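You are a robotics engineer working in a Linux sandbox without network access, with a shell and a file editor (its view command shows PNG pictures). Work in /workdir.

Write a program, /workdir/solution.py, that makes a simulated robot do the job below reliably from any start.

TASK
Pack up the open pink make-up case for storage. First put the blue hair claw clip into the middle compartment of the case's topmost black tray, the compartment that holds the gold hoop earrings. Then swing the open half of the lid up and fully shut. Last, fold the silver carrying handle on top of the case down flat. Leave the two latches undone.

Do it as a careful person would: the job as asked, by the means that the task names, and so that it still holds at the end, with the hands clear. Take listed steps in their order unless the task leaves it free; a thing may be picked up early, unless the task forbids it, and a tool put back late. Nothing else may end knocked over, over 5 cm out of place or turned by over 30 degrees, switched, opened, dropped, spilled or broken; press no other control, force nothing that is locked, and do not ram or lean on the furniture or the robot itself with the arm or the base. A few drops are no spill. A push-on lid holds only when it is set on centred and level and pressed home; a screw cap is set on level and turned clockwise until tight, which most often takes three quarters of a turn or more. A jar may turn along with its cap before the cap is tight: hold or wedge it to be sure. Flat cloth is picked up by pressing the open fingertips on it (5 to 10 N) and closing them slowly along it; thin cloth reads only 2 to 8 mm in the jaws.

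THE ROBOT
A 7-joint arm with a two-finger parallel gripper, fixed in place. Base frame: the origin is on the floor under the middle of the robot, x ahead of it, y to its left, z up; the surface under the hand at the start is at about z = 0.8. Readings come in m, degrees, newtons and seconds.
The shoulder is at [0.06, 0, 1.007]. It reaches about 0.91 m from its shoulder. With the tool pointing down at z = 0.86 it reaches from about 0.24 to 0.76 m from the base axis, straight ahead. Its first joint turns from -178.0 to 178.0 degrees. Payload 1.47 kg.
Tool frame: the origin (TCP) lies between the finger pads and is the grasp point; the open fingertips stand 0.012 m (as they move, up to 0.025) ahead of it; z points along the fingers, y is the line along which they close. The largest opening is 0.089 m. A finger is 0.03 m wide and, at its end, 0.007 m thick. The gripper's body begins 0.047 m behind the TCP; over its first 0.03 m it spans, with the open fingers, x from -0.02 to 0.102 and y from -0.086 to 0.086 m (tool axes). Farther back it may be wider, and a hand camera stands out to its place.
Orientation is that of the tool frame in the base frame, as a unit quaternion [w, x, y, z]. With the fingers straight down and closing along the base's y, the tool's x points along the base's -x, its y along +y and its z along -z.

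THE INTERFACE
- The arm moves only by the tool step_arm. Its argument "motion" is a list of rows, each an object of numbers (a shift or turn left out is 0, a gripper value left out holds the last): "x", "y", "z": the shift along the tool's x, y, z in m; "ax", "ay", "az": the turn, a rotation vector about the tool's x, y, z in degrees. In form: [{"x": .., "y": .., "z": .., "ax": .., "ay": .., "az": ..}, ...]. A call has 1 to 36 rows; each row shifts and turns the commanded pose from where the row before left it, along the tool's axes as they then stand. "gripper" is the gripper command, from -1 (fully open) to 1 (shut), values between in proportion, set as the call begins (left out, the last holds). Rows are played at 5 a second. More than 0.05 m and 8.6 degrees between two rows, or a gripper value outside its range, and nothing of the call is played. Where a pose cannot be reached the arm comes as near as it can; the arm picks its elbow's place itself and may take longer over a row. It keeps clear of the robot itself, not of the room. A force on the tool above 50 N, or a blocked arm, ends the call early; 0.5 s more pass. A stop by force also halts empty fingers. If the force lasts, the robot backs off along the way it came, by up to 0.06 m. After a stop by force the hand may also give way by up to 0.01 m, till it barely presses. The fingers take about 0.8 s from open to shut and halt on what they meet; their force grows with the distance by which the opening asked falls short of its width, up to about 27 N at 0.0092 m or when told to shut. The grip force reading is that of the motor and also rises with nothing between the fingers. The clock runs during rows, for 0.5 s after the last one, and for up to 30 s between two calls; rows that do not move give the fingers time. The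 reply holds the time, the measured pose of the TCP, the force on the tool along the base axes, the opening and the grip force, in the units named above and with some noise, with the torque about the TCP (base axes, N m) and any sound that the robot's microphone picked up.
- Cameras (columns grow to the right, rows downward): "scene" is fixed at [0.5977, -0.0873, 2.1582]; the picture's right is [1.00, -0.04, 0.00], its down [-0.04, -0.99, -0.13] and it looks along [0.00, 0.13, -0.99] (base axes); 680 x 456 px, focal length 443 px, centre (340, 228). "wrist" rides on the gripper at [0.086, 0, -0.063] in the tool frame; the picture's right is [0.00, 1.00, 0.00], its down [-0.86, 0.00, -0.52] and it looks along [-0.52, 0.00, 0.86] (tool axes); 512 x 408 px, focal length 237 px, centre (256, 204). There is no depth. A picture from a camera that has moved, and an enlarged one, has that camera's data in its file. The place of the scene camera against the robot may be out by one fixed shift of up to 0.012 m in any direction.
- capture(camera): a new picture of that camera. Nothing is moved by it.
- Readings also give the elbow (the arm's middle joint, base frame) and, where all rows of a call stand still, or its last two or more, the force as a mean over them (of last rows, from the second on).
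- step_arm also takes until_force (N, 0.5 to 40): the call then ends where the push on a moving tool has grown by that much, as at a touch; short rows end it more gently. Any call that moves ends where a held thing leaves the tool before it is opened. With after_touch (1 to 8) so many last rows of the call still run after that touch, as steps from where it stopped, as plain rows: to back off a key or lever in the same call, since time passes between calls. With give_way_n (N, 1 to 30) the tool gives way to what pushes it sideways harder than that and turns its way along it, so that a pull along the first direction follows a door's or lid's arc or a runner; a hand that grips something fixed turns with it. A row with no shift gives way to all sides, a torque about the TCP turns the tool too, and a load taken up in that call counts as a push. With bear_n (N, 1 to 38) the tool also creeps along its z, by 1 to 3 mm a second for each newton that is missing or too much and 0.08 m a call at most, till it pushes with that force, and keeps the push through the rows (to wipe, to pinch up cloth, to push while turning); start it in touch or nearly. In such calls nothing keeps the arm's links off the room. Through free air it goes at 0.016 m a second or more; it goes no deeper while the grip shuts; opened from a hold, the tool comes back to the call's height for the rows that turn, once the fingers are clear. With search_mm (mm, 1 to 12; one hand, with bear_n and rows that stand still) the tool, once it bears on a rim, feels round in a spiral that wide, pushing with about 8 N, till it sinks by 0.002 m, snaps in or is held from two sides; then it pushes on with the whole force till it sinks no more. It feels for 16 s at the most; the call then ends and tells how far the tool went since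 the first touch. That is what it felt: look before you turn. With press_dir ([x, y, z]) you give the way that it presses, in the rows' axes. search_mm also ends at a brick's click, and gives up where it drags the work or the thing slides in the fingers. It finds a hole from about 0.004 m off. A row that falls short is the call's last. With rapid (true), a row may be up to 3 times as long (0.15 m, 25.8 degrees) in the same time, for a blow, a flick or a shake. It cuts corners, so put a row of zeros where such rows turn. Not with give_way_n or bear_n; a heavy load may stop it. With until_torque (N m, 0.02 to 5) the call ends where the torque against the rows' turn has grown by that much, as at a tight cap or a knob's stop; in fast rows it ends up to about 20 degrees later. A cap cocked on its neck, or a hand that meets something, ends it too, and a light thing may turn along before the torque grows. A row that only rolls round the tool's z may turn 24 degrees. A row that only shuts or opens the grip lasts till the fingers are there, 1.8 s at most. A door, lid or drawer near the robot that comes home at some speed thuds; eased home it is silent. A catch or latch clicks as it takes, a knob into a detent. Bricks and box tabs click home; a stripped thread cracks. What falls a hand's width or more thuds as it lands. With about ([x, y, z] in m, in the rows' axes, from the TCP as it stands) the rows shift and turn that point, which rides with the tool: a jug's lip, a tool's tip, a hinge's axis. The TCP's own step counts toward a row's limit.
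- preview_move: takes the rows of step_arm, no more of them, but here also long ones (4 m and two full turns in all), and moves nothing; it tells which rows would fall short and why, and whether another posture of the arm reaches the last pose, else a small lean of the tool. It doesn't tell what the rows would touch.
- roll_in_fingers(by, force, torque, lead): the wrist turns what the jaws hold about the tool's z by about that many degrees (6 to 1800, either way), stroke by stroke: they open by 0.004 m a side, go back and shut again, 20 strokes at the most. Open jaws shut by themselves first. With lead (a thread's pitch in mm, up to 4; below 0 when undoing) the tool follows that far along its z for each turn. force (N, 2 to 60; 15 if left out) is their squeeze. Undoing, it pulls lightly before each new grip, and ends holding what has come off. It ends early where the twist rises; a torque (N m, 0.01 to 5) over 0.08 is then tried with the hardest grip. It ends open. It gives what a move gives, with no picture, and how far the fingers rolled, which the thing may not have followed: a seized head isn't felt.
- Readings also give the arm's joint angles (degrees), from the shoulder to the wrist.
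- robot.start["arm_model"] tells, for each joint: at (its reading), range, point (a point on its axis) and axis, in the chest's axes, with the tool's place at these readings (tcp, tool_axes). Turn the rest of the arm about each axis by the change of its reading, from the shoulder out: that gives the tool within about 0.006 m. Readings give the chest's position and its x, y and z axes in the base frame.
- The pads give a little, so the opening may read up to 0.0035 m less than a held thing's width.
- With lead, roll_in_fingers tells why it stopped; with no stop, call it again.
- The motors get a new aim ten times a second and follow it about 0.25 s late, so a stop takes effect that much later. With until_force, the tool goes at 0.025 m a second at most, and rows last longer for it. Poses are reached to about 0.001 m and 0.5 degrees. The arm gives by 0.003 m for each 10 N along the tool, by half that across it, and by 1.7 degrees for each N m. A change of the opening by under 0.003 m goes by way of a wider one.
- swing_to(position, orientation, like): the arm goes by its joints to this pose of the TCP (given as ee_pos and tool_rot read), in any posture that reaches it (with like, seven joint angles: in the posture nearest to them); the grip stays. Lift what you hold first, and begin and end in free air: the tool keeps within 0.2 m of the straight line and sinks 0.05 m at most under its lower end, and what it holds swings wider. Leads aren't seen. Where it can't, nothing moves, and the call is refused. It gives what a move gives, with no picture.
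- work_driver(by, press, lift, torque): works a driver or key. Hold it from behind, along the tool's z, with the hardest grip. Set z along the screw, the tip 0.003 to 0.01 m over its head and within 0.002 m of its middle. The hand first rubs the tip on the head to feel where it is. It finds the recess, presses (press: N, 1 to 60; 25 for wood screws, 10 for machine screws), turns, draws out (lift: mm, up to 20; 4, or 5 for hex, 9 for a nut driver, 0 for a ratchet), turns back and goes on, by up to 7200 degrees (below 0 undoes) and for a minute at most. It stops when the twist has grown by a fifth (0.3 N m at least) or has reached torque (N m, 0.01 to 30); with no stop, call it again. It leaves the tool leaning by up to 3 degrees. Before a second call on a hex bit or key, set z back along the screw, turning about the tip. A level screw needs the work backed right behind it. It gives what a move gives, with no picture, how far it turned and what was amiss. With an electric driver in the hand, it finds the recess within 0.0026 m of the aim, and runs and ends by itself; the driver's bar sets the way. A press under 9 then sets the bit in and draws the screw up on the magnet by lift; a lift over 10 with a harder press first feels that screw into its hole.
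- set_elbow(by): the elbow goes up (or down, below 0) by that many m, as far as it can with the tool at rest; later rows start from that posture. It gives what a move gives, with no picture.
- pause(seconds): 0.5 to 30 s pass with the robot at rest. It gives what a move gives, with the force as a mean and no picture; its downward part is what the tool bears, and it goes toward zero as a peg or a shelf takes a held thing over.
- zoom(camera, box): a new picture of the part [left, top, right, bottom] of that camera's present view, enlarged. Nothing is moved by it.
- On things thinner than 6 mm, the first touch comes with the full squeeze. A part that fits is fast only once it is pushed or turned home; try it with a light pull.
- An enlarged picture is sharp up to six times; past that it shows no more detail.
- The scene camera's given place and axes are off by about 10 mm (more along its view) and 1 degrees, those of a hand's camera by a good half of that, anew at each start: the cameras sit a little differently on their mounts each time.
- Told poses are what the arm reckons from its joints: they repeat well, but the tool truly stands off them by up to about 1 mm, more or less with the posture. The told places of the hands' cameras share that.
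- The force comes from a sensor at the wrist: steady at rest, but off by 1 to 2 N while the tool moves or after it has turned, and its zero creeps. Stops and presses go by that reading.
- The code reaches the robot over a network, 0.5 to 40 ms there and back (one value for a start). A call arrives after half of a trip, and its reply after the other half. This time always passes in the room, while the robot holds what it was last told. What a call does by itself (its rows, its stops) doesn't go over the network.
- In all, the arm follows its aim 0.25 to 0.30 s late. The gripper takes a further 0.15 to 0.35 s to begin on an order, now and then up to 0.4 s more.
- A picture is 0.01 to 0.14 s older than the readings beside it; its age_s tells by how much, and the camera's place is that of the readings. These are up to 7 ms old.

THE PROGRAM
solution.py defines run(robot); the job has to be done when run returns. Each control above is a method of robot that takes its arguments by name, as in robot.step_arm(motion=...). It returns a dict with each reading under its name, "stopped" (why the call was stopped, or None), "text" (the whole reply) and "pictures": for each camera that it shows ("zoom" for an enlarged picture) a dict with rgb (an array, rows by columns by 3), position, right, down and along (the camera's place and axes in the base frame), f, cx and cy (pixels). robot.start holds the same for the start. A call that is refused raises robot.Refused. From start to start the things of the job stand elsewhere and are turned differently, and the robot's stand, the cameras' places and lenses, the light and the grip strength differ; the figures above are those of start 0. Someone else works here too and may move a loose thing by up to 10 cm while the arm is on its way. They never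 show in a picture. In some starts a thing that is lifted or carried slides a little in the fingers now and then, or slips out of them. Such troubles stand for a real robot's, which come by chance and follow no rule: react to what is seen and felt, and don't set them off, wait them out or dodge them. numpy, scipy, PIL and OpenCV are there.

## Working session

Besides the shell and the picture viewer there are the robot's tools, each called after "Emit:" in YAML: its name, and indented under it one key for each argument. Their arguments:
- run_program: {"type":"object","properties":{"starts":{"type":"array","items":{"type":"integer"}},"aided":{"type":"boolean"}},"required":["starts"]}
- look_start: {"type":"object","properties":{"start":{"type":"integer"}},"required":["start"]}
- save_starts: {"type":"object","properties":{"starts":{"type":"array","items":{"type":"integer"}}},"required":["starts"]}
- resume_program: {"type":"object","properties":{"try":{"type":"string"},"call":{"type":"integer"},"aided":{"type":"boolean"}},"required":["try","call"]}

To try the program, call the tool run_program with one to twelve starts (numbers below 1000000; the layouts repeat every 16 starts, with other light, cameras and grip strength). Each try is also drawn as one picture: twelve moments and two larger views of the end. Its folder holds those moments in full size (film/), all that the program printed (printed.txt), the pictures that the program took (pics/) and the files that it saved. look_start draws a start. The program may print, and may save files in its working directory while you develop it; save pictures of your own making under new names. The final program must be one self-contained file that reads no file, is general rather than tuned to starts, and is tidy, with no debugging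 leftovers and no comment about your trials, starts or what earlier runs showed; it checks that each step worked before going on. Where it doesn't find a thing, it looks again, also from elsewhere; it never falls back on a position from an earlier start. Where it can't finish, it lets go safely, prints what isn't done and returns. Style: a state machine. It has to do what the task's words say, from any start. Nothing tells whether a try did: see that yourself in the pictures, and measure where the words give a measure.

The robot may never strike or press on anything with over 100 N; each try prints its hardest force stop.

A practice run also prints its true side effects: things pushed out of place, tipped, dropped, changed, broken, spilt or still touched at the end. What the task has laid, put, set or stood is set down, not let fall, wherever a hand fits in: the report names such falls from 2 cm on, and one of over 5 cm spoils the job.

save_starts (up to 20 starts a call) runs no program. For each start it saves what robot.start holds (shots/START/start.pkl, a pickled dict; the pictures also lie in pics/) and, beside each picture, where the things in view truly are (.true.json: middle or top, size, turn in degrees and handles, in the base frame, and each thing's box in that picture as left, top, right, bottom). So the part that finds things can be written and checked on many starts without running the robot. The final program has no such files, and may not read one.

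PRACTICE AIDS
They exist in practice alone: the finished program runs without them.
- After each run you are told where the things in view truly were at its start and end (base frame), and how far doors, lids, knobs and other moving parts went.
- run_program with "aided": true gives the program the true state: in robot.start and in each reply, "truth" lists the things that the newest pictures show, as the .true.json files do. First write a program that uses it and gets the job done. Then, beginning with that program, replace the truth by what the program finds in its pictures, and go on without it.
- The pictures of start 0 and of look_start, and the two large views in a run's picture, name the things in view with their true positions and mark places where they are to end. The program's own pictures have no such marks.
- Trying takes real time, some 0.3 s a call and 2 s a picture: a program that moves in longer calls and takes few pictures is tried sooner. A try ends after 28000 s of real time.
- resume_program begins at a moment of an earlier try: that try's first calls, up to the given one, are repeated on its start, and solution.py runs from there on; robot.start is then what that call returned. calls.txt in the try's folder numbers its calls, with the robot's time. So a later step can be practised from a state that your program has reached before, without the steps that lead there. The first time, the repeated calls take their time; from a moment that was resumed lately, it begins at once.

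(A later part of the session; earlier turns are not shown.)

```bash
cd /workdir && md5sum job.py solution.py && wc -l solution.py && cat solution.py | head -420
```

```text
f797024ce99a2136bc07a25996ea601e  job.py
f797024ce99a2136bc07a25996ea601e  solution.py
1078 solution.py
"""Packs up the make-up case: clip into the top tray, lid shut, handle folded flat.

Places are given in the case's frame. Its origin is on the desk under the middle of the
case; x runs along the hinges away from the robot, y towards the half of the lid that
carries the handle, z up. Lengths are in metres, angles in degrees.

The states, in their usual order:
    survey, measure                        find the case and fit the wrist camera to it
    seek_clip, reach_clip, pick_clip       find the clip and take it up
    stow_clip, seek_clip                   set it down in the tray and see that it lies there
    check_lid, shut_lid, check_lid
    check_handle, fold_handle, check_handle
After a setback the hand backs out and the job goes on with a new look.
"""
from collections import Counter, namedtuple
from functools import lru_cache
from itertools import product

import cv2
import numpy as np
from scipy.ndimage import gaussian_filter1d, map_coordinates
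from scipy.optimize import least_squares
from scipy.spatial.transform import Rotation

X, Y, Z = np.eye(3)

# The case.
DESK_HEIGHT = 0.8
HALF_LENGTH, HALF_WIDTH = 0.19, 0.137
HINGE = np.array([0, -0.139, 0.158])
LID_OPEN = 92.0
TRAY_FLOOR = 0.321
PIVOT = np.array([0, 0.021, 0.468])
HANDLE_RADIUS, SLEEVE_RADIUS, HANDLE_FLAT = 0.072, 0.008, 88.0

# Obstacles, as opposite corners of boxes.
FIXED_BOXES = [
    ((-0.45, -1.2, -0.1), (0.27, 1.2, 0)),             # desk
    ((-0.24, 0.27, 0), (0.2, 1.0, 0.1)),               # toiletries beside the case
    ((0.01, -1.2, 0.55), (0.27, -0.26, 0.68)),         # shelf
    ((-0.19, -0.137, 0), (0.19, 0.137, 0.158)),        # base
    ((-0.185, -0.125, 0.15), (0.185, 0.125, 0.255)),   # side trays: contents,
    ((-0.185, -0.125, 0.25), (0.185, -0.12, 0.27)),    # front wall,
    ((-0.185, -0.125, 0.25), (-0.175, 0.125, 0.27)),   # near wall
    ((-0.178, -0.072, 0.27), (0.178, 0.072, 0.321)),   # top tray: floor,
    ((-0.178, -0.075, 0.32), (-0.054, 0.072, 0.343)),  # contents of the outer compartments,
    ((0.054, -0.075, 0.32), (0.178, 0.072, 0.335)),
    ((-0.178, -0.075, 0.32), (0.178, -0.067, 0.37)),   # front wall,
    *[((x - 0.003, -0.07, 0.32), (x + 0.003, 0.07, 0.37))  # cross walls
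      for x in (-0.176, -0.057, 0.057, 0.176)],
    ((-0.19, 0, 0.15), (-0.175, 0.137, 0.46)),         # shut half of the lid: ends,
    ((0.175, 0, 0.15), (0.19, 0.137, 0.46)),
    ((-0.19, 0.067, 0.15), (0.19, 0.137, 0.46)),       # side,
    ((-0.19, 0, 0.445), (0.19, 0.137, 0.46)),          # top
    ((-0.158, 0.008, 0.46), (-0.122, 0.065, 0.522)),   # latches
    ((0.122, 0.008, 0.46), (0.158, 0.065, 0.522)),
]
HANDLE_BOX = ((-0.066, 0.01, 0.46), (0.066, 0.032, 0.55))
LID_BOXES = [                                          # the open half, placed as if shut
    ((-0.19, -0.137, 0.158), (0.19, -0.132, 0.46)), ((-0.19, -0.137, 0.452), (0.19, 0, 0.46)),
    ((-0.19, -0.137, 0.158), (-0.182, 0, 0.46)), ((0.182, -0.137, 0.158), (0.19, 0, 0.46))]

# Where the clip can lie, from the highest down: x range, y range, height.
Surface = namedtuple("Surface", "x y height")
COMPARTMENT = Surface((-0.05, 0.05), (-0.065, 0.067), TRAY_FLOOR)
DESK = Surface((-0.45, -0.1), (-0.465, 0.6), 0.0)
SURFACES = [
    Surface((-0.175, -0.062), (-0.065, 0.067), 0.343),  # on the boxes in the near compartment
    Surface((0.062, 0.175), (-0.065, 0.067), 0.335),    # far compartment
    COMPARTMENT,
    Surface((-0.18, 0.18), (-0.125, -0.05), 0.25),      # side tray
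    Surface((-0.185, 0.185), (-0.44, -0.14), 0.158),    # inside the open lid
    DESK,
    Surface((-0.8, -0.44), (-0.5, 0.2), -0.057)]        # the robot's mounting plate
Clip = namedtuple("Clip", "corners centre yaw surface misfit")
Grasp = namedtuple("Grasp", "frame width opening cost")

# Corners of the clip as it stands on its teeth: spine, teeth, tips of the teeth, wings.
CLIP = np.array([(a * x, b * y, z) for a in (-1, 1) for b in (-1, 1) for x, y, z in (
    (0.0205, 0.0085, 0.0155), (0.0205, 0.0085, 0.022), (0.018, 0.013, 0.006),
    (0.018, 0.002, 0), (0.0102, 0.0106, 0.032))])
CLIP_WIDTH = 0.024
CLIP_RESTS = ((X, 0), (X, 95), (X, 180), (Y, 90))
WOOD_TINT = np.array([-0.59, -0.36])  # log(blue/red), log(blue/green) of the desk in white light

# The robot.
FULL_OPENING = 0.0888
MOST_ROWS = 36
ELBOW_FOLD_LIMIT = 172
EASY_POSTURE = np.array([0, 0, 0, 100, 0, 60, 0])
EASY_RANGE = np.array([130, 85, 110, 70, 130, 100, 165])


class Setback(Exception):
    """A step has not gone as planned."""


# ---------------------------------------------------------------------------- geometry

def turn(axis, degrees):
    return Rotation.from_rotvec(np.radians(degrees) * np.asarray(axis, float)).as_matrix()


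def pose(rotation=np.eye(3), position=(0, 0, 0)):
    frame = np.eye(4)
    frame[:3, :3], frame[:3, 3] = rotation, position
    return frame


def place(frame, points):
    return np.asarray(points) @ frame[:3, :3].T + frame[:3, 3]


def shifted(frame, shift):
    return pose(position=shift) @ frame


def lid_frame(angle):
    rotation = turn(X, angle)
    return pose(rotation, HINGE - rotation @ HINGE)


def aim(heading, tilt, yaw):
    """Fingers down with the camera towards yaw, then tilted to point towards heading."""
    return turn(turn(Z, heading) @ -Y, tilt) @ turn(Z, yaw) @ turn(X, 180)


def stance(x, y, z, heading, tilt, yaw):
    return pose(aim(heading, tilt, yaw), (x, y, z))


def attitude(rotation):
    """The inverse of aim, with heading and tilt joined into one level vector."""
    fingers = rotation[:, 2]
    heading = np.arctan2(fingers[1], fingers[0])
    tilt = np.degrees(np.arccos(np.clip(-fingers[2], -1, 1)))
    camera = aim(np.degrees(heading), tilt, 0).T @ rotation[:, 0]
    yaw = -np.degrees(np.arctan2(camera[1], camera[0]))
    return np.array([tilt * np.cos(heading), tilt * np.sin(heading), yaw])


def line(start, end, step=0.04, winding=0):
    """Poses on the straight way from start to end, one row apart."""
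    first = attitude(start[:3, :3])
    change = attitude(end[:3, :3]) - first
    change[2] = (change[2] + 180) % 360 - 180 + 360 * winding
    shift = end[:3, 3] - start[:3, 3]
    sweep = np.hypot(*change[:2]) + abs(change[2])
    count = int(np.ceil(max(1, np.linalg.norm(shift) / step, sweep / min(7, 300 * step))))
    poses = []
    for share in np.arange(1, count + 1) / count:
        a, b, yaw = first + share * change
        rotation = aim(np.degrees(np.arctan2(b, a)), np.hypot(a, b), yaw)
        poses.append(pose(rotation, start[:3, 3] + share * shift))
    return poses


def polyline(corners, step=0.04):
    return [p for a, b in zip(corners, corners[1:]) for p in line(a, b, step)]


def difference(start, end):
    """Shift and rotation vector from start to end, in the axes of start."""
    local = np.linalg.inv(start) @ end
    return local[:3, 3], Rotation.from_matrix(local[:3, :3]).as_rotvec(degrees=True)


def distance(start, end):
    """How far two poses are apart; ten degrees count as two centimetres."""
    shift, rotation = difference(start, end)
    return np.linalg.norm(shift) + 0.002 * np.linalg.norm(rotation)


def length(corners):
    return sum(map(distance, corners, corners[1:]))


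def middle(values):
    return (values.min(0) + values.max(0)) / 2


def rows_along(poses):
    return [dict(zip(("x", "y", "z", "ax", "ay", "az"), np.concatenate(difference(a, b)).tolist()))
            for a, b in zip(poses, poses[1:])]


# ---------------------------------------------------------------------------- the robot's shape

def box_points(*ranges):
    axes = [np.linspace(a, b, int(np.ceil((b - a) / 0.01)) + 1) for a, b in ranges]
    points = np.stack(np.meshgrid(*axes, indexing="ij"), -1)
    outside = np.ones(points.shape[:3], bool)
    outside[1:-1, 1:-1, 1:-1] = False
    return points[outside]


def fingertip(opening):
    """How far the fingertips stand ahead of the TCP."""
    return np.sqrt(0.055 ** 2 - (opening / 2 - 0.009) ** 2) - 0.0299


@lru_cache(maxsize=None)
def hand_points(opening):
    """Points on the fingers, the gripper's body and the camera, in the tool frame."""
    half, tip = opening / 2, fingertip(opening)
    knuckle = [(half + 0.018, tip - 0.043), (half + 0.032, tip - 0.055),
               (min(half + 0.05, 0.086), tip - 0.072), (0.045, -0.095)]
    finger = np.vstack([
        box_points((-0.015, 0.015), (half, half + 0.007), (tip - 0.04, tip)),
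        box_points((-0.008, 0.008), (half, half + 0.012), (tip - 0.045, tip - 0.008)),
        box_points((-0.014, 0.014), (half, half + 0.018), (tip - 0.06, tip - 0.04)),
        [(x, y, z) for x in (-0.008, 0.008) for a, b in zip(knuckle, knuckle[1:])
         for y, z in np.linspace(a, b, 4)]])
    parts = [finger, finger * (1, -1, 1),
             box_points((0.072, 0.106), (-0.014, 0.014), (-0.11, -0.055)),
             box_points((-0.059, -0.033), (-0.018, 0.018), (-0.125, -0.087)),
             np.linspace((0.03, 0, -0.137), (0.08, 0, -0.107), 6)]
    angles = np.radians(np.arange(0, 360, 15))
    ring = np.c_[np.cos(angles), np.sin(angles)]
    for depth in np.linspace(0.047, 0.18, 12):
        a, b, power = (np.interp(depth, (0.047, 0.06, 0.1, 0.15), values) for values in (
            (0.019, 0.022, 0.029, 0.0375), (0.047, 0.051, 0.05, 0.044), (5, 5, 4, 2.5)))
        outline = ring * (a, b) / np.linalg.norm(ring, power, axis=1)[:, None]
        parts.append(np.c_[outline, np.full(len(ring), -depth)])
    return np.vstack(parts)


def gap(points, boxes, radii=0):
    """The least distance from points, or from balls round them, to the boxes."""
    least = np.inf
    for low, high in boxes:
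        beyond = np.maximum(np.subtract(low, points), points - high)
        outside = np.linalg.norm(np.maximum(beyond, 0), axis=-1)
        least = min(least, (outside + np.minimum(beyond.max(-1), 0) - radii).min())
    return least


class Arm:
    """Foresees how the joints follow a path of the tool, in the base frame."""

    BALL_RADII = np.array([0.045, 0.045, 0.048, 0.048, 0.04, 0.04, 0.055, 0.055, 0.075])

    def __init__(self, start):
        model = start["arm_model"]
        chest = pose(np.transpose(start["chest axes"]), start["chest position"])
        self.zero = np.radians(model["at"])
        self.low, self.high = np.radians(np.transpose(model["range"]) + [[3], [-3]])
        self.high[3] = min(self.high[3], np.radians(ELBOW_FOLD_LIMIT))
        self.points = place(chest, model["point"])
        self.axes = np.array(model["axis"]) @ chest[:3, :3].T
        self.axes /= np.linalg.norm(self.axes, axis=1)[:, None]
        tool_axes = Rotation.from_matrix(np.transpose(model["tool_axes"])).as_matrix()
        self.tool = chest @ pose(tool_axes, model["tcp"])

    def forward(self, joints):
        """The tool's pose, and a point on each joint's axis with its direction."""
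        turns = Rotation.from_rotvec(self.axes * (joints - self.zero)[:, None]).as_matrix()
        frame, points, axes = np.eye(4), [], []
        for rotation, point, axis in zip(turns, self.points, self.axes):
            frame = frame @ pose(rotation, point - rotation @ point)
            points.append(place(frame, point))
            axes.append(frame[:3, :3] @ axis)
        return frame @ self.tool, np.array(points), np.array(axes)

    def follow(self, joints, path):
        """The joint angles at each pose of the path, or None if one is out of reach."""
        postures = []
        for goal in path:
            for _ in range(12):
                tool, points, axes = self.forward(joints)
                twist = Rotation.from_matrix(goal[:3, :3] @ tool[:3, :3].T).as_rotvec()
                error = np.r_[goal[:3, 3] - tool[:3, 3], 0.3 * twist]
                if np.linalg.norm(error) < 5e-4:
                    break
                slopes = np.r_[np.cross(axes, tool[:3, 3] - points).T, 0.3 * axes.T]
                step = slopes.T @ np.linalg.solve(slopes @ slopes.T + 2e-4 * np.eye(6), error)
                joints = np.clip(joints + np.clip(step, -0.3, 0.3), self.low, self.high)
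            else:
                return None
            postures.append(joints)
        return postures

    def balls(self, joints):
        """Centres of the balls that stand for the wrist, the forearm and the elbow."""
        tool, points, axes = self.forward(joints)
        flange = tool[:3, 3] - np.outer((0.2, 0.25), tool[:3, 2])
        wrist = points[5] - np.outer((0, 0.05), axes[5])
        link = points[5] - 0.065 * axes[5] - np.outer((0.06, 0.12), axes[4])
        forearm = points[5] - np.outer((0.18, 0.26), axes[4])
        return np.vstack([flange, wrist, link, forearm, points[3]])


# ---------------------------------------------------------------------------- pictures

class View:
    """A picture with its camera."""

    def __init__(self, picture):
        self.told = pose(np.c_[picture["right"], picture["down"], picture["along"]],
                         picture["position"])
        self.focal = picture["f"]
        self.centre = np.array([picture["cx"], picture["cy"]])
        self.rgb = cv2.GaussianBlur(np.asarray(picture["rgb"], np.float32), (0, 0), 0.8)
        self.size = np.array(self.rgb.shape[1::-1])
        red, green, blue = cv2.split(self.rgb)
        self.pink = (red + blue - 2 * green) / (self.rgb.mean(2) + 20)
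        self.tint = np.log((blue[..., None] + 4) / (self.rgb[..., :2] + 4))

    def project(self, local):
        """Pixels of points given in the camera's axes, and whether they are in the picture."""
        pixels = self.centre + self.focal * local[..., :2] / np.maximum(local[..., 2:], 1e-3)
        return pixels, (local[..., 2] > 0.04) & ((pixels >= 0) & (pixels < self.size)).all(-1)

    def rays(self, pixels):
        return np.c_[(pixels - self.centre) / self.focal, np.ones(len(pixels))]


def sample(image, pixels):
    columns, rows = np.moveaxis(pixels - 0.5, -1, 0)
    return map_coordinates(image, [rows, columns], order=1, cval=np.nan)


def panels(lid_angle):
    """Corners of the pink panels on the top and the near end, anticlockwise from outside."""
    end, top = -0.1893, 0.457
    half = np.array([
        [(-0.1764, 0.013, top), (0.1764, 0.013, top), (0.1764, 0.124, top), (-0.1764, 0.124, top)],
        [(end, 0.013, 0.1715), (end, 0.013, 0.445), (end, 0.1235, 0.445), (end, 0.1235, 0.1715)]])
    base = [[(end, -0.12, 0.0165), (end, -0.12, 0.14), (end, 0.12, 0.14), (end, 0.12, 0.0165)]]
    return np.concatenate([half, base, place(lid_frame(lid_angle), half[:, ::-1] * (1, -1, 1))])


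def panel_edges(lid_angle, count=14):
    """Points on the panels' edges, with the outward direction and the panel's normal."""
    corners = panels(lid_angle)
    sides = np.roll(corners, -1, 1) - corners
    points = corners[:, :, None] + sides[:, :, None] * np.linspace(0.1, 0.9, count)[:, None]
    sides /= np.linalg.norm(sides, axis=-1, keepdims=True)
    normals = np.cross(sides, np.roll(sides, -1, 1))
    outward = np.cross(sides, normals)
    return [points.reshape(-1, 3)] + [np.repeat(v.reshape(-1, 3), count, 0)
                                      for v in (outward, normals)]


def search_case(views, lid_angle):
    """The x, y and yaw at which the case best explains the pink in the views."""
    edges, outward, normals = panel_edges(lid_angle, 4)
    points = np.vstack([edges - 0.03 * outward, edges + 0.014 * outward])
    normals = np.vstack([normals, normals])
    signs = np.repeat((1, -1), len(edges))
    maps = [cv2.GaussianBlur(np.clip((v.pink - np.median(v.pink)) / 0.3, 0, 1), (0, 0), 2)
            for v in views]

    def best_of(xs, ys, yaws):
        origins = np.array(list(product(xs, ys, [DESK_HEIGHT])))
        scores = np.zeros((len(yaws), len(origins)))
        for score, yaw in zip(scores, yaws):
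            spots = origins[:, None] + points @ turn(Z, yaw).T
            for view, pink in zip(views, maps):
                local = place(np.linalg.inv(view.told), spots)
                pixels, seen = view.project(local)
                facing = normals @ turn(Z, yaw).T @ view.told[:3, :3]
                seen &= (local * facing).sum(-1) < -0.2 * np.linalg.norm(local, axis=-1)
                columns, rows = np.moveaxis(np.where(seen[..., None], pixels, 0).astype(int), -1, 0)
                score += (seen * signs * (pink[rows, columns] - 0.3)).sum(1)
        turned, moved = np.unravel_index(scores.argmax(), scores.shape)
        return *origins[moved, :2], yaws[turned]

    x, y, yaw = best_of(np.arange(0.35, 0.95, 0.025), np.arange(-0.6, 0.6, 0.025),
                        np.arange(-90, 91, 6))
    near = np.linspace(-1, 1, 11)
    return best_of(x + 0.04 * near, y + 0.04 * near, yaw + 8 * near)


class Scene:
    """What is known of the case and of how the wrist camera sits on its mount."""

    # How far each value may be off: x, y, z, yaw, lid angle, mount shift, mount turn.
    FIRST_SPREAD = np.array([0.05, 0.05, 0.01, 5, 1] + [0.003] * 3 + [0.4] * 3)
    LATER_SPREAD = np.array([0.01, 0.01, 1e-5, 0.5, 10] + [1e-5] * 3 + [1e-3] * 3)

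    def __init__(self, values):
        self.values = np.array(values, float)
        self.case = pose(turn(Z, values[3]), values[:3])
        self.lid_angle = values[4]
        self.mount = pose(turn(values[8:], 1), values[5:8])

    def with_lid(self, angle):
        return Scene(np.r_[self.values[:4], angle, self.values[5:]])

    def camera(self, view):
        return np.linalg.inv(self.case) @ view.told @ self.mount

    def project(self, view, points):
        return view.project(place(np.linalg.inv(self.camera(view)), points))

    def on_level(self, view, pixels, height):
        """Where the rays through the pixels meet the level plane at that height."""
        camera = self.camera(view)
        rays = view.rays(np.atleast_2d(pixels)) @ camera[:3, :3].T
        return camera[:3, 3] + rays * (height - camera[2, 3]) / np.minimum(rays[:, 2:], -1e-6)

    def find_edges(self, view, reach):
        """Looks across each expected edge for the place where the pink ends."""
        points, outward, normals = panel_edges(self.lid_angle)
        pixels, seen = self.project(view, points)
        sight = self.camera(view)[:3, 3] - points
        seen &= (sight * normals).sum(1) > 0.25 * np.linalg.norm(sight, axis=1)
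        along = self.project(view, points + 0.001 * np.cross(normals, outward))[0] - pixels
        across = along[:, ::-1] * (-1, 1) / (np.linalg.norm(along, axis=1)[:, None] + 1e-9)
        offsets = np.arange(-reach - 3, reach + 3.1, 0.25)
        profiles = sample(view.pink, pixels[:, None] + offsets[:, None] * across[:, None])
        fall = np.nan_to_num(-4 * gaussian_filter1d(profiles, 4, order=1)[:, 12:-12])
        best = fall.argmax(1)
        seen &= (fall.max(1) > 0.035) & (best > 0) & (best < fall.shape[1] - 1)
        found = pixels + offsets[12:-12][best, None] * across
        return np.flatnonzero(seen), found[seen], across[seen]

    def fitted(self, views, spread, reaches=(24, 12, 6, 4)):
        """The scene that best fits the panels' edges, and the count of hits on each panel."""
```

```bash
cd /workdir && sed -n 420,1100p solution.py
```

```text
        """The scene that best fits the panels' edges, and the count of hits on each panel."""
        scene = self

        def misses(values):
            trial = Scene(values)
            points = panel_edges(trial.lid_angle)[0]
            return np.concatenate([((trial.project(view, points[index])[0] - found) * across).sum(1)
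                                   for view, (index, found, across) in zip(views, edges)])

        for reach in reaches:
            edges = [scene.find_edges(view, reach) for view in views]
            scene = Scene(least_squares(
                lambda v: np.r_[np.arctan(misses(v) * 4 / reach), (v - self.values) / spread],
                scene.values, x_scale=spread, max_nfev=15).x)
        hits = np.concatenate([edge[0] for edge in edges])[np.abs(misses(scene.values)) < 1.2]
        each = len(panel_edges(0)[0]) // len(panels(0))
        return scene, np.bincount(hits // each, minlength=len(panels(0)))


def white_balance(scene, view):
    """The tint that something grey has in this camera, judged by the desk."""
    spots = np.array(list(product(np.linspace(-0.45, -0.24, 20), np.linspace(-0.3, 0.3, 40), [0])))
    pixels, seen = scene.project(view, spots)
    if seen.sum() < 200:
        raise Setback("too little of the desk is in view")
    columns, rows = pixels[seen].astype(int).T
    return np.percentile(view.tint[rows, columns], 30, axis=0) - WOOD_TINT


def blue_patches(view, grey, join, least_tint=0.0):
    """The pixels of each blue patch, largest first; bits up to join pixels apart are one."""
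    tint = (cv2.GaussianBlur(view.tint, (0, 0), 0.5 + join / 8) - grey).min(-1)
    blue = (tint > 0.07) & (view.rgb[..., 2] > 25)
    merged = cv2.morphologyEx(blue.astype(np.uint8), cv2.MORPH_CLOSE, np.ones((join, join)))
    _, labels, stats, _ = cv2.connectedComponentsWithStats(merged)
    areas = stats[1:, cv2.CC_STAT_AREA]
    masks = [labels == 1 + i for i in np.argsort(-areas)[:20] if areas[i] > 20]
    return [np.argwhere(mask)[:, ::-1] + 0.5 for mask in masks
            if np.median(tint[mask]) > least_tint]


def fit_clip(scene, view, pixels, surface):
    """The way of lying on the surface in which the clip best matches a patch's outline."""
    level = surface.height + 0.016
    angles = np.radians(np.arange(0, 360, 15))
    directions = np.c_[np.cos(angles), np.sin(angles)]
    extent = (scene.on_level(view, pixels, level)[:, :2] @ directions.T).max(0)
    eye = scene.camera(view)[:3, 3]
    fits = []
    for (axis, tip), yaw in product(CLIP_RESTS, range(0, 360, 3)):
        corners = CLIP @ (turn(Z, yaw) @ turn(axis, tip)).T
        corners[:, 2] += surface.height - corners[:, 2].min()
        for _ in range(3):
            shadow = eye + (corners - eye) * (level - eye[2]) / (corners[:, 2:] - eye[2])
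            miss = extent - (shadow[:, :2] @ directions.T).max(0)
            corners[:, :2] += 2 * miss @ directions / len(directions)
        misfit = np.sqrt(np.mean((miss - miss.mean() / 2) ** 2)) + (0.0003 if tip else 0)
        fits.append(Clip(corners, middle(corners), yaw, surface, misfit))
    return min(fits, key=lambda fit: fit.misfit)


def surface_under(scene, view, pixel):
    """The surface on which a clip seen at this pixel lies, and its place there."""
    for surface in SURFACES:
        spot = scene.on_level(view, pixel, surface.height + 0.016)[0]
        within = surface.x[0] < spot[0] < surface.x[1] and surface.y[0] < spot[1] < surface.y[1]
        if within and spot[2] < scene.camera(view)[2, 3] - 0.06:
            return surface, spot
    return None, None


def sleeve(angle):
    """The middle of the handle's grip, when it is folded by that angle."""
    return PIVOT + HANDLE_RADIUS * turn(X, -angle) @ Z


def handle_angle(scene, view):
    """The handle's angle, from where its grey grip hides the pink top; 0 if it does not."""
    def pink_at(angle):
        points = sleeve(angle) + np.outer(np.linspace(-0.02, 0.02, 9), X)
        return np.nan_to_num(sample(view.pink, scene.project(view, points)[0])).mean()

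    angles = np.arange(HANDLE_FLAT - 22, HANDLE_FLAT + 14, 0.5)
    pink = np.array([pink_at(angle) for angle in angles])
    hidden = angles[pink < middle(pink)]
    return np.median(hidden) if np.ptp(pink) > 0.6 * pink.max() > 0 else 0


# ---------------------------------------------------------------------------- ways for the hand

def grasps(clip):
    """Ways to take hold of the clip from above or aslant, the simplest first."""
    def cost(quarter, skew, pitch, roll, spare, aside):
        roll_to_come = abs((clip.yaw + 90 * quarter + skew + 240) % 360 - 180)
        return (30 * (quarter % 2) + skew ** 2 / 15 + abs(pitch) + 1.5 * abs(roll)
                + roll_to_come / 30 + 3000 * (0.024 - spare) + 1500 * (0.007 - aside))

    # Standing out on the camera's side, the clip will land before the fingers do.
    options = product(range(4), range(-45, 46, 15), range(-60, 61, 10), (0, -12, 12),
                      (0.024, 0.012), (0.007, -0.006, -0.013))
    for option in sorted(options, key=lambda option: cost(*option)):
        quarter, skew, pitch, roll, spare, aside = option
        rotation = aim(0, 0, clip.yaw + 90 * quarter + skew) @ turn(Y, pitch) @ turn(X, roll)
        width = np.ptp(clip.corners @ rotation[:, 1])
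        tips = np.array([(x, side * (gape / 2 + 0.007), fingertip(gape))
                         for gape in (width, width + spare)
                         for x in (-0.015, 0.015) for side in (-1, 1)])
        position = clip.centre - aside * rotation[:, 0]
        lowest = clip.surface.height + (0.007 if quarter % 2 and not pitch else 0.004)
        sink = lowest - position[2] - (tips @ rotation[2]).min()
        position = position + sink / rotation[2, 2] * rotation[:, 2]
        depth = fingertip(width) - (clip.centre - position) @ rotation[:, 2]
        if depth > 0.001:
            yield Grasp(pose(rotation, position), width, width + spare,
                        cost(*option) + 4000 * max(0, 0.006 - depth))


def way_to_grasp(frame):
    return [frame @ pose(position=-0.07 * Z), shifted(frame, 0.008 * Z)]


def way_to_tray(start, tilt):
    """From low on the desk up the case's near end, or else from over the open lid."""
    if start[0, 3] > -HALF_LENGTH:
        return [stance(-0.08, -0.15, 0.45, 50, tilt, 230)]
    return [stance(-0.26, -0.055, 0.08, 50, 0, 230), stance(-0.255, -0.055, 0.38, 50, tilt, 230),
            stance(-0.22, -0.052, 0.428, 50, tilt + 8, 230)]


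def way_into_tray(tilt, points):
    """Down under the top of the shut half of the lid, till the points are just off the floor."""
    end = max(0.047, 0.008 - (points @ aim(58, tilt, 238)[2]).min())
    return [stance(x, y, TRAY_FLOOR + z, heading, tilt + more, heading + 180)
            for x, y, z, heading, more in (
                (-0.01, -0.052, 0.107, 54, 8), (-0.001, -0.028, 0.08, 58, 4),
                (0.002, -0.02, 0.062, 58, 0), (0.006, -0.016, end, 58, 0))]


def behind_lid(heading, angle, spacing=0.0):
    """The pose in which the shut fingers lie against the lid's outer side, at its near end."""
    heading, tilt = (np.interp(angle, (0, LID_OPEN), ends) for ends in ((12, heading), (70, 85)))
    rotation = aim(heading, tilt, heading)
    frame = lid_frame(angle)
    outward = frame[:3, :3] @ -Y
    position = place(frame, (0.004 - HALF_LENGTH, -HALF_WIDTH, HINGE[2] + 0.255))
    points = hand_points(0.0) @ rotation.T
    thickness = -(points[points[:, 0] > -0.005] @ outward).min()
    return pose(rotation, position + (thickness + spacing) * outward)


def way_round_lid(heading, start):
    ready = behind_lid(heading, start, 0.02)
    angles = np.linspace(start, min(start, 4), max(0, int(start / 3)) + 2)
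    return [shifted(ready, -0.06 * X), ready] + [behind_lid(heading, angle) for angle in angles]


def behind_handle(heading, dip, angle, spacing=0.0):
    """The pose in which the edge of the shut fingertips lies across the handle's grip."""
    lean = turn(X, -np.interp(angle, (0, HANDLE_FLAT), (20, dip)))
    rotation = lean @ aim(heading, 90, heading)
    contact = sleeve(angle) - (SLEEVE_RADIUS + spacing) * lean @ Y
    return pose(rotation, contact - rotation @ (0, -0.007, fingertip(0.0)))


def way_round_handle(heading, dip):
    return [behind_handle(heading, dip, 0, 0.04)] + [
        behind_handle(heading, dip, angle) for angle in np.linspace(0, HANDLE_FLAT - 10, 21)]


def exits(frame):
    """Ways from a pose out into free air: none, back, up, up with a tilt, back and up."""
    x, y, z = frame[:3, 3]
    back, top = shifted(frame, min(0, -0.32 - x) * X), max(z + 0.05, 0.45)
    return [[], [back], [shifted(frame, (top - z) * Z)],
            [stance(x, min(y, -0.1), top, 0, 40, attitude(frame[:3, :3])[2])],
            [back, shifted(back, max(0.05, 0.55 - z) * Z)]]


def crossings(start, goal):
    """The straight way, with the hand rolling round the short way and the long way."""
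    return sorted((line(start, goal, winding=winding) for winding in (0, -1, 1)), key=len)[:2]


def routes(start, goal):
    """Paths from start to goal: plain ones, then wide ones that lead the elbow another way."""
    ends = product([[start] + way for way in exits(start)],
                   [way[::-1] + [goal] for way in exits(goal)])
    for out, back in sorted(ends, key=lambda end: length(end[0] + end[1])):
        for crossing in crossings(out[-1], back[0]):
            yield polyline(out) + crossing + polyline(back)
    dice = np.random.default_rng(0)
    for _ in range(40):
        spots = dice.uniform([(-0.3, -0.4, 0.5, 0), (-0.42, -0.6, 0.25, 0)],
                             [(-0.1, 0.1, 0.56, 40), (-0.26, 0.1, 0.5, 40)])
        yield polyline([start] + [stance(x, y, z, 0, tilt, attitude(end[:3, :3])[2])
                                  for (x, y, z, tilt), end in zip(spots, (start, goal))] + [goal])


MEASURING_VIEWS = [stance(-0.33, -0.08, 0.52, 0, 50, 90), stance(-0.3, -0.06, 0.58, 0, 62, 0),
                   stance(-0.33, -0.08, 0.5, 0, 45, -90)]
END_VIEWS = [stance(-0.31, -0.12, 0.48, 0, 58, 0), stance(-0.3, -0.06, 0.58, 0, 62, 0)]
TOP_VIEWS = [stance(-0.12, -0.06, 0.58, 40, 65, 40), stance(-0.2, -0.04, 0.6, 25, 70, 25)]
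LOOKOUTS = [stance(-0.35, 0, 0.4, 0, 15, 0), stance(-0.08, -0.11, 0.48, 25, 50, 25),
            stance(-0.35, -0.25, 0.3, 0, 25, 0), stance(-0.35, 0.25, 0.3, 0, 15, 0),
            stance(-0.14, -0.28, 0.46, 0, 35, 0), stance(-0.2, -0.09, 0.5, 20, 40, 20)]


# ---------------------------------------------------------------------------- the job

class Job:
    """The state machine: each state does one step, checks it and names the next state."""

    MOST_VISITS = 12

    def __init__(self, robot):
        self.robot = robot
        self.reading = robot.start
        self.arm = Arm(robot.start)
        self.scene = Scene([0, 0, 0, 0, LID_OPEN] + [0] * 6)
        self.case_known = False
        self.views = []     # the pictures that the scene is fitted to
        self.grey = None    # the tint of something grey in the wrist camera
        self.clip = self.grasp = None
        self.tried = []     # the poses in which the hand has gone for the clip
        self.held = None    # the corners of the held clip, in the tool frame
        self.trail = []     # the poses passed since the hand left free air
        self.visits = Counter()
        self.done = dict.fromkeys(("clip stowed", "lid shut", "handle folded"), False)

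    def run(self):
        state = self.survey
        while state and self.visits[state] < self.MOST_VISITS:
            self.visits[state] += 1
            try:
                state = state()
            except (Setback, self.robot.Refused) as trouble:
                print(f"{state.__name__}: {trouble}")
                self.attempt(self.withdraw)
                state = self.next_step()
        self.attempt(self.put_back)
        self.attempt(self.park)
        left = [step for step, done in self.done.items() if not done]
        print("Not done: " + ", ".join(left) if left else "The case is packed.")

    def attempt(self, action):
        try:
            action()
        except (Setback, self.robot.Refused) as trouble:
            print(f"{action.__name__}: {trouble}")

    def next_step(self):
        if not self.case_known:
            return self.survey
        if not self.done["clip stowed"]:
            return self.stow_clip if self.holding() else self.seek_clip
        if not self.done["lid shut"]:
            return self.check_lid
        return None if self.done["handle folded"] else self.check_handle

    # ---- states

    def survey(self):
        """Finds the case roughly, turning the hand to either side if need be."""
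        views = [self.look("scene"), self.look()]
        self.scene = Scene(np.r_[0, 0, 0, 0, self.scene.values[4:]])
        here = self.tool
        self.move([pose(here[:3, :3], (0.27, 0.6 * here[1, 3], DESK_HEIGHT + 0.53))])
        views += [self.look("scene"), self.look()]
        for swing in (0, 35, -70):
            if swing:
                self.move([pose(turn(Z, swing)) @ self.tool])
                views += [self.look("scene"), self.look()]
            x, y, yaw = search_case(views, self.scene.lid_angle)
            guess = Scene(np.r_[x, y, DESK_HEIGHT, yaw, self.scene.values[4:]])
            scene, hits = guess.fitted(views[1::2], Scene.FIRST_SPREAD)
            if hits.sum() >= 60:
                self.scene, self.views, self.trail = scene, views[1::2], []
                return self.measure
        raise Setback("the case is not in view")

    def measure(self):
        """Fits the case and the camera's mounting to views with the hand rolled round."""
        for viewpoint in MEASURING_VIEWS:
            self.travel(viewpoint)
            self.views.append(self.look())
        start = Scene(np.r_[self.scene.values[:5], np.zeros(6)])
        self.scene, hits = start.fitted(self.views, Scene.FIRST_SPREAD)
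        if hits.sum() < 200:
            raise Setback("the pictures of the case do not agree")
        if self.grey is None:
            self.grey = np.mean([white_balance(self.scene, view) for view in self.views[:2]], 0)
        self.case_known = True
        return self.next_step()

    def seek_clip(self):
        """Looks from one place after another; a clip in the compartment is the step done."""
        self.held = None
        self.grip(0.05)
        here = self.tool[:2, 3]
        for viewpoint in sorted(LOOKOUTS, key=lambda spot: np.linalg.norm(spot[:2, 3] - here)):
            if not self.travel(viewpoint, needed=False):
                continue
            self.clip = self.find_clip(self.look())
            if self.clip is None:
                continue
            self.raise_elbow()
            if self.clip.surface is not COMPARTMENT:
                return self.reach_clip
            self.done["clip stowed"] = True
            return self.check_lid
        raise Setback("the clip is not in view")

    def reach_clip(self):
< truncated lines 314-335 >
...eling for anything in the way."""
        self.tried.append(self.grasp.frame)
        above = way_to_grasp(self.grasp.frame)[0]
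        self.move([above])
        if not self.go(line(above, self.grasp.frame, 0.004), until_force=5):
            if distance(self.tool, self.grasp.frame) > 0.008:
                raise Setback("the fingers met something on the way down")
            self.move([self.tool @ pose(position=-0.003 * Z)])
        self.grip(0)
        self.held = place(np.linalg.inv(self.tool), self.clip.corners)
        if self.holding() and self.go(self.way_up(above), until_force=6) and self.holding():
            self.trail = []
            return self.stow_clip
        if self.holding():
            self.go(line(self.tool, self.grasp.frame, 0.004), until_force=3)
        self.grip(self.grasp.opening)
        self.held, self.trail = None, [above]
        raise Setback("the clip has not come up with the hand")

    def stow_clip(self):
        """Lowers the clip into the middle compartment till it touches, and lets go."""
        points = self.outline(self.opening)
        for tilt in (41, 44, 47, 50):
            carry, way = way_to_tray(self.tool, tilt), way_into_tray(tilt, points)
            if self.enter(carry + way, self.opening, 0.003):
                break
        else:
            raise Setback("the tray is out of reach")
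        if self.tool[0, 3] < -HALF_LENGTH:
            self.confirm_case()
        self.cross(polyline(carry + way[:1], 0.045))
        self.move(way[1:-1], 0.01, until_force=6)
        descent = [self.tool, way[-1], shifted(way[-1], -0.022 * Z)]
        self.go(polyline(descent, 0.0015), until_force=2.5)
        height = place(self.tool, points)[:, 2].min() - TRAY_FLOOR
        if not self.holding():
            raise Setback("the clip slipped out")
        if height > 0.028:
            raise Setback("the hand met something above the tray's floor")
        self.let_go()
        self.move(way[-2::-1], 0.01)
        self.move([shifted(way[0], (0, -0.04, 0.02))], 0.02)
        self.trail = []
        return self.seek_clip

    def check_lid(self):
        """Fits the lid's angle, and the case's place anew, to a view of the near end."""
        for viewpoint in END_VIEWS:
            if not self.travel(viewpoint, needed=False):
                continue
            view = self.look()
            fits = [self.scene.with_lid(angle).fitted([view], Scene.LATER_SPREAD, (12, 6, 4))
                    for angle in (0, 6, 12, 18, 24, 30, LID_OPEN)]
            scene, hits = max(fits, key=lambda fit: fit[1].sum())
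            if hits[:3].sum() >= 25 and hits[3:].sum() >= 20:
                self.scene = scene
                self.done["lid shut"] = scene.lid_angle < 1.2
                return self.check_handle if self.done["lid shut"] else self.shut_lid
        self.case_known = False
        raise Setback("the lid is not where it was expected")

    def shut_lid(self):
        """Lifts the lid round its hinge on the shut fingers and eases it home."""
        self.grip(0)
        for heading in (30, 38, 20, 5):
            way = way_round_lid(heading, self.scene.lid_angle)
            if self.enter(way, 0.0, 0.008, touching="lid"):
                break
        else:
            raise Setback("the lid is out of reach")
        self.move(way[1:], 0.015, until_force=15)
        shut = behind_lid(0, 0)
        self.go(line(self.tool, shifted(shut, 0.012 * Y), 0.001), until_force=4)
        away = shifted(shut, -0.035 * Y)
        self.move([away, shifted(away, -0.06 * X)], 0.015)
        self.scene, self.trail = self.scene.with_lid(0), []
        return self.check_lid

    def check_handle(self):
        """Reads the handle's angle from a view of the top."""
        for viewpoint in TOP_VIEWS:
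            if self.travel(viewpoint, needed=False):
                angle = handle_angle(self.scene, self.zoom(self.look(), sleeve(70), 0.09))
                self.done["handle folded"] = angle > HANDLE_FLAT - 8
                return None if self.done["handle folded"] else self.fold_handle
        raise Setback("the handle cannot be looked at")

    def fold_handle(self):
        """Leads the handle's grip round its pivot with the fingertips and presses it down."""
        self.grip(0)
        for angles in ((45, 70), (45, 60), (35, 60), (35, 50), (25, 50)):
            way = way_round_handle(*angles)
            if self.enter(way, 0.0, 0.006, touching="handle"):
                break
        else:
            raise Setback("the handle is out of reach")
        self.move(way[1:], 0.005, until_force=15)
        flat = behind_handle(*angles, HANDLE_FLAT)
        self.go(polyline([self.tool, flat, shifted(flat, -0.008 * Z)], 0.001), until_force=4)
        self.move([shifted(flat, 0.02 * Z), shifted(flat, (-0.04, -0.06, 0.07))], 0.015)
        self.trail = []
        return self.check_handle

    # ---- endings

    def withdraw(self):
        """Backs out the way the hand came, as far as the last place in free air."""
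        way, self.trail = self.trail[::-1], []
        if way:
            self.go(polyline([self.tool] + way))
        self.trail = []
        self.raise_elbow()

    def put_back(self):
        """Sets a clip that is still in the hand down on the desk."""
        if not self.holding():
            return
        above = stance(-0.33, self.clip.centre[1].clip(-0.2, 0.2), 0.08, 0, 0, -90)
        self.travel(above)
        self.go(line(above, shifted(above, -0.06 * Z), 0.002), until_force=3)
        self.let_go()
        self.move([above])

    def park(self):
        if self.case_known:
            self.travel(stance(-0.33, -0.08, 0.56, 0, 45, 0))

    # ---- looking

    def look(self, camera="wrist"):
        return View(self.robot.capture(camera=camera)["pictures"][camera])

    def scale(self, view, spot):
        """Pixels to the metre at that spot."""
        return view.focal / place(np.linalg.inv(self.scene.camera(view)), spot)[2]

    def zoom(self, view, spot, reach):
        """An enlarged picture that shows at least that far round the spot."""
        half = view.size / view.size[1] * np.clip(reach * self.scale(view, spot), 34, 200)
        centre = np.clip(self.scene.project(view, spot)[0], half, view.size - half)
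        box = np.r_[centre - half, centre + half].astype(int).tolist()
        return View(self.robot.zoom(camera="wrist", box=box)["pictures"]["zoom"])

    def find_clip(self, view, most_misfit=0.003):
        """The clip, if a blue patch in the view has its size and outline."""
        for patch in blue_patches(view, self.grey, 5):
            surface, spot = surface_under(self.scene, view, patch.mean(0))
            if surface is None or not 1e-4 < len(patch) / self.scale(view, spot) ** 2 < 25e-4:
                continue
            close = self.zoom(view, spot, 0.04)
            join = int(0.006 * self.scale(close, spot))
            for outline in blue_patches(close, self.grey, join, 0.09)[:2]:
                clip = fit_clip(self.scene, close, outline, surface)
                if clip.misfit < most_misfit:
                    return clip
        return None

    def blue_covers(self, view, clip):
        """Whether there is blue where the clip lay; a reflection can spoil its outline."""
        core = self.scene.project(view, (clip.corners + clip.centre) / 2)[0]
        hulls = [cv2.convexHull(np.float32(patch)) for patch in blue_patches(view, self.grey, 5)]
        return any(all(cv2.pointPolygonTest(hull, pixel, False) > 0 for pixel in core.tolist())
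                   for hull in hulls)

    def confirm_case(self):
        """Makes sure that the case has not been moved."""
        scene, hits = self.scene.fitted([self.look()], Scene.LATER_SPREAD, (12, 6, 4))
        if hits.sum() < 5 or distance(scene.case, self.scene.case) > 0.01:
            self.case_known = False
            raise Setback("the case is no longer where it was")

    # ---- moving

    @property
    def tool(self):
        w, x, y, z = self.reading["tool_rot"]
        measured = pose(Rotation.from_quat((x, y, z, w)).as_matrix(), self.reading["ee_pos"])
        return np.linalg.inv(self.scene.case) @ measured

    @property
    def opening(self):
        return float(np.clip(self.reading["gripper_width"], 0, FULL_OPENING))

    def holding(self):
        return self.held is not None and self.opening > 0.003

    def grip(self, opening):
        command = float(np.clip(1 - 2 * opening / FULL_OPENING, -1, 1))
        self.reading = self.robot.step_arm(motion=[{}] * 7, gripper=command)

    def let_go(self):
        """Opens far enough to free the clip even if it was held by its springy wings."""
        self.grip(max(self.opening, CLIP_WIDTH) + 0.012)
        self.held = None

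    def raise_elbow(self):
        """The elbow wanders aside as the hand rolls; from on top, most ways are open to it."""
        self.reading = self.robot.set_elbow(by=0.3)

    def go(self, path, **options):
        """Plays the path and tells whether the hand came to its end."""
        self.trail = self.trail or [self.tool]
        for first in range(0, len(path), MOST_ROWS):
            part = path[first:first + MOST_ROWS]
            self.reading = self.robot.step_arm(motion=rows_along([self.tool] + part), **options)
            apart = [distance(self.tool, goal) for goal in part]
            self.trail += part[:np.argmin(apart)]
            if self.reading["stopped"] or apart[-1] > 0.008:
                return False
        return True

    def move(self, corners, step=0.04, **options):
        if not self.go(polyline([self.tool] + corners, step), **options):
            raise Setback(self.reading["stopped"] or "the arm fell short")

    def room(self, points, radii=0, touching=None):
        """The least distance to the obstacles, other than the one that is to be touched."""
        least = gap(points, FIXED_BOXES + ([] if touching == "handle" else [HANDLE_BOX]), radii)
        if touching == "lid":
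            return least
        on_lid = place(lid_frame(-self.scene.lid_angle), points)
        return min(least, gap(on_lid, LID_BOXES, radii))

    def outline(self, opening):
        """Points on the hand and on what it holds, in the tool frame."""
        points = hand_points(round(opening, 3))
        return np.vstack([points, self.held]) if self.holding() else points

    def hand_room(self, path, opening, touching=None):
        points = self.outline(opening)
        return self.room(np.vstack([place(frame, points) for frame in path]), 0, touching)

    def postures(self, path):
        joints = np.radians(self.reading["joint angles"])
        return self.arm.follow(joints, [self.scene.case @ frame for frame in path])

    def strain(self, postures, touching=None):
        """How near the joints come to their limits; infinite if the arm cannot go that way."""
        if not postures:
            return np.inf
        balls = place(np.linalg.inv(self.scene.case), [self.arm.balls(q) for q in postures])
        if self.room(balls, Arm.BALL_RADII, touching) < 0.005:
            return np.inf
        loads = (((np.degrees(postures) - EASY_POSTURE) / EASY_RANGE) ** 6).sum(1)
        return loads[len(loads) // 3:].max() + loads[-1] + len(postures) / 200

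    def usable_grasps(self, most=12):
        """Simple grasps that the arm can reach; first untried ones with room and little strain."""
        usable = []
        for grasp in grasps(self.clip):
            way = way_to_grasp(grasp.frame)
            if any(self.hand_room(way[1:], gape) < 0.003 for gape in (grasp.opening, grasp.width)):
                continue
            room = self.hand_room(polyline(way, 0.01), grasp.opening)
            if room < 0.003:
                continue
            arrivals = [self.postures(path[::3] + way) for path in crossings(self.tool, way[0])]
            strain = min(self.strain(postures and postures[-2:]) for postures in arrivals)
            if strain < np.inf:
                tries = sum(distance(grasp.frame, frame) < 0.012 for frame in self.tried)
                cost = grasp.cost + 5 * strain + 5000 * max(0, 0.01 - room) + 25 * tries
                usable.append(grasp._replace(cost=cost))
            if len(usable) == most:
                break
        return sorted(usable, key=lambda grasp: grasp.cost)

    def way_up(self, above):
        """The lift after a grasp, leading away from the desk's edge as far as there is room."""
        raised = self.tool @ pose(position=-0.01 * Z)
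        inward = -0.33 - above[0, 3]
        if self.clip.surface is DESK and inward > 0:
            for share in (1, 0.6):
                path = polyline([self.tool, raised, shifted(above, share * inward * X)], 0.01)
                free = self.hand_room(path[-1:], self.opening) > 0.02
                if free and self.strain(self.postures(path)) < np.inf:
                    return path
        return line(self.tool, above, 0.01)

    def route(self, goal, opening, onward, touching):
        """An easy and free path to the goal from which the arm can go onward, or None."""
        wanted = min(0.025, self.hand_room([self.tool, goal], opening) - 0.003)
        best, least = None, np.inf
        for count, path in enumerate(routes(self.tool, goal)):
            if self.hand_room(path, opening) >= wanted:
                strain = self.strain(self.postures(path + onward), touching)
                if strain < least:
                    best, least = path, strain
            if least < (8 if self.holding() else 1.5 + count / 25):
                break
        return best

    def cross(self, path):
        """Plays a path through free air, where a stop needs only a short step back."""
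        self.trail = []
        arrived = self.go(path + path[-1:])
        self.trail = [] if arrived else self.trail[-2:]
        if not arrived:
            raise Setback(self.reading["stopped"] or "the arm fell short")

    def enter(self, way, opening, margin, touching=None):
        """Goes to the start of the way, if the hand can then follow it with that margin."""
        onward = polyline(way)
        if self.hand_room(way + polyline(way, 0.01), opening, touching) < margin:
            return False
        path = self.route(way[0], max(opening, self.opening), onward, touching)
        if path is None or self.falls_short(path + onward):
            return False
        self.cross(path)
        return True

    def falls_short(self, path):
        """Asks the robot, which alone knows where it would meet itself."""
        picked = path[::-int(np.ceil(len(path) / MOST_ROWS))][::-1]
        reply = self.robot.preview_move(motion=rows_along([self.tool] + picked))
        return "would fall short" in reply

    def travel(self, goal, needed=True):
        arrived = self.enter([goal], self.opening, 0.015)
        if needed and not arrived:
            raise Setback("there is no free way")
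        return arrived


def run(robot):
    Job(robot).run()
```

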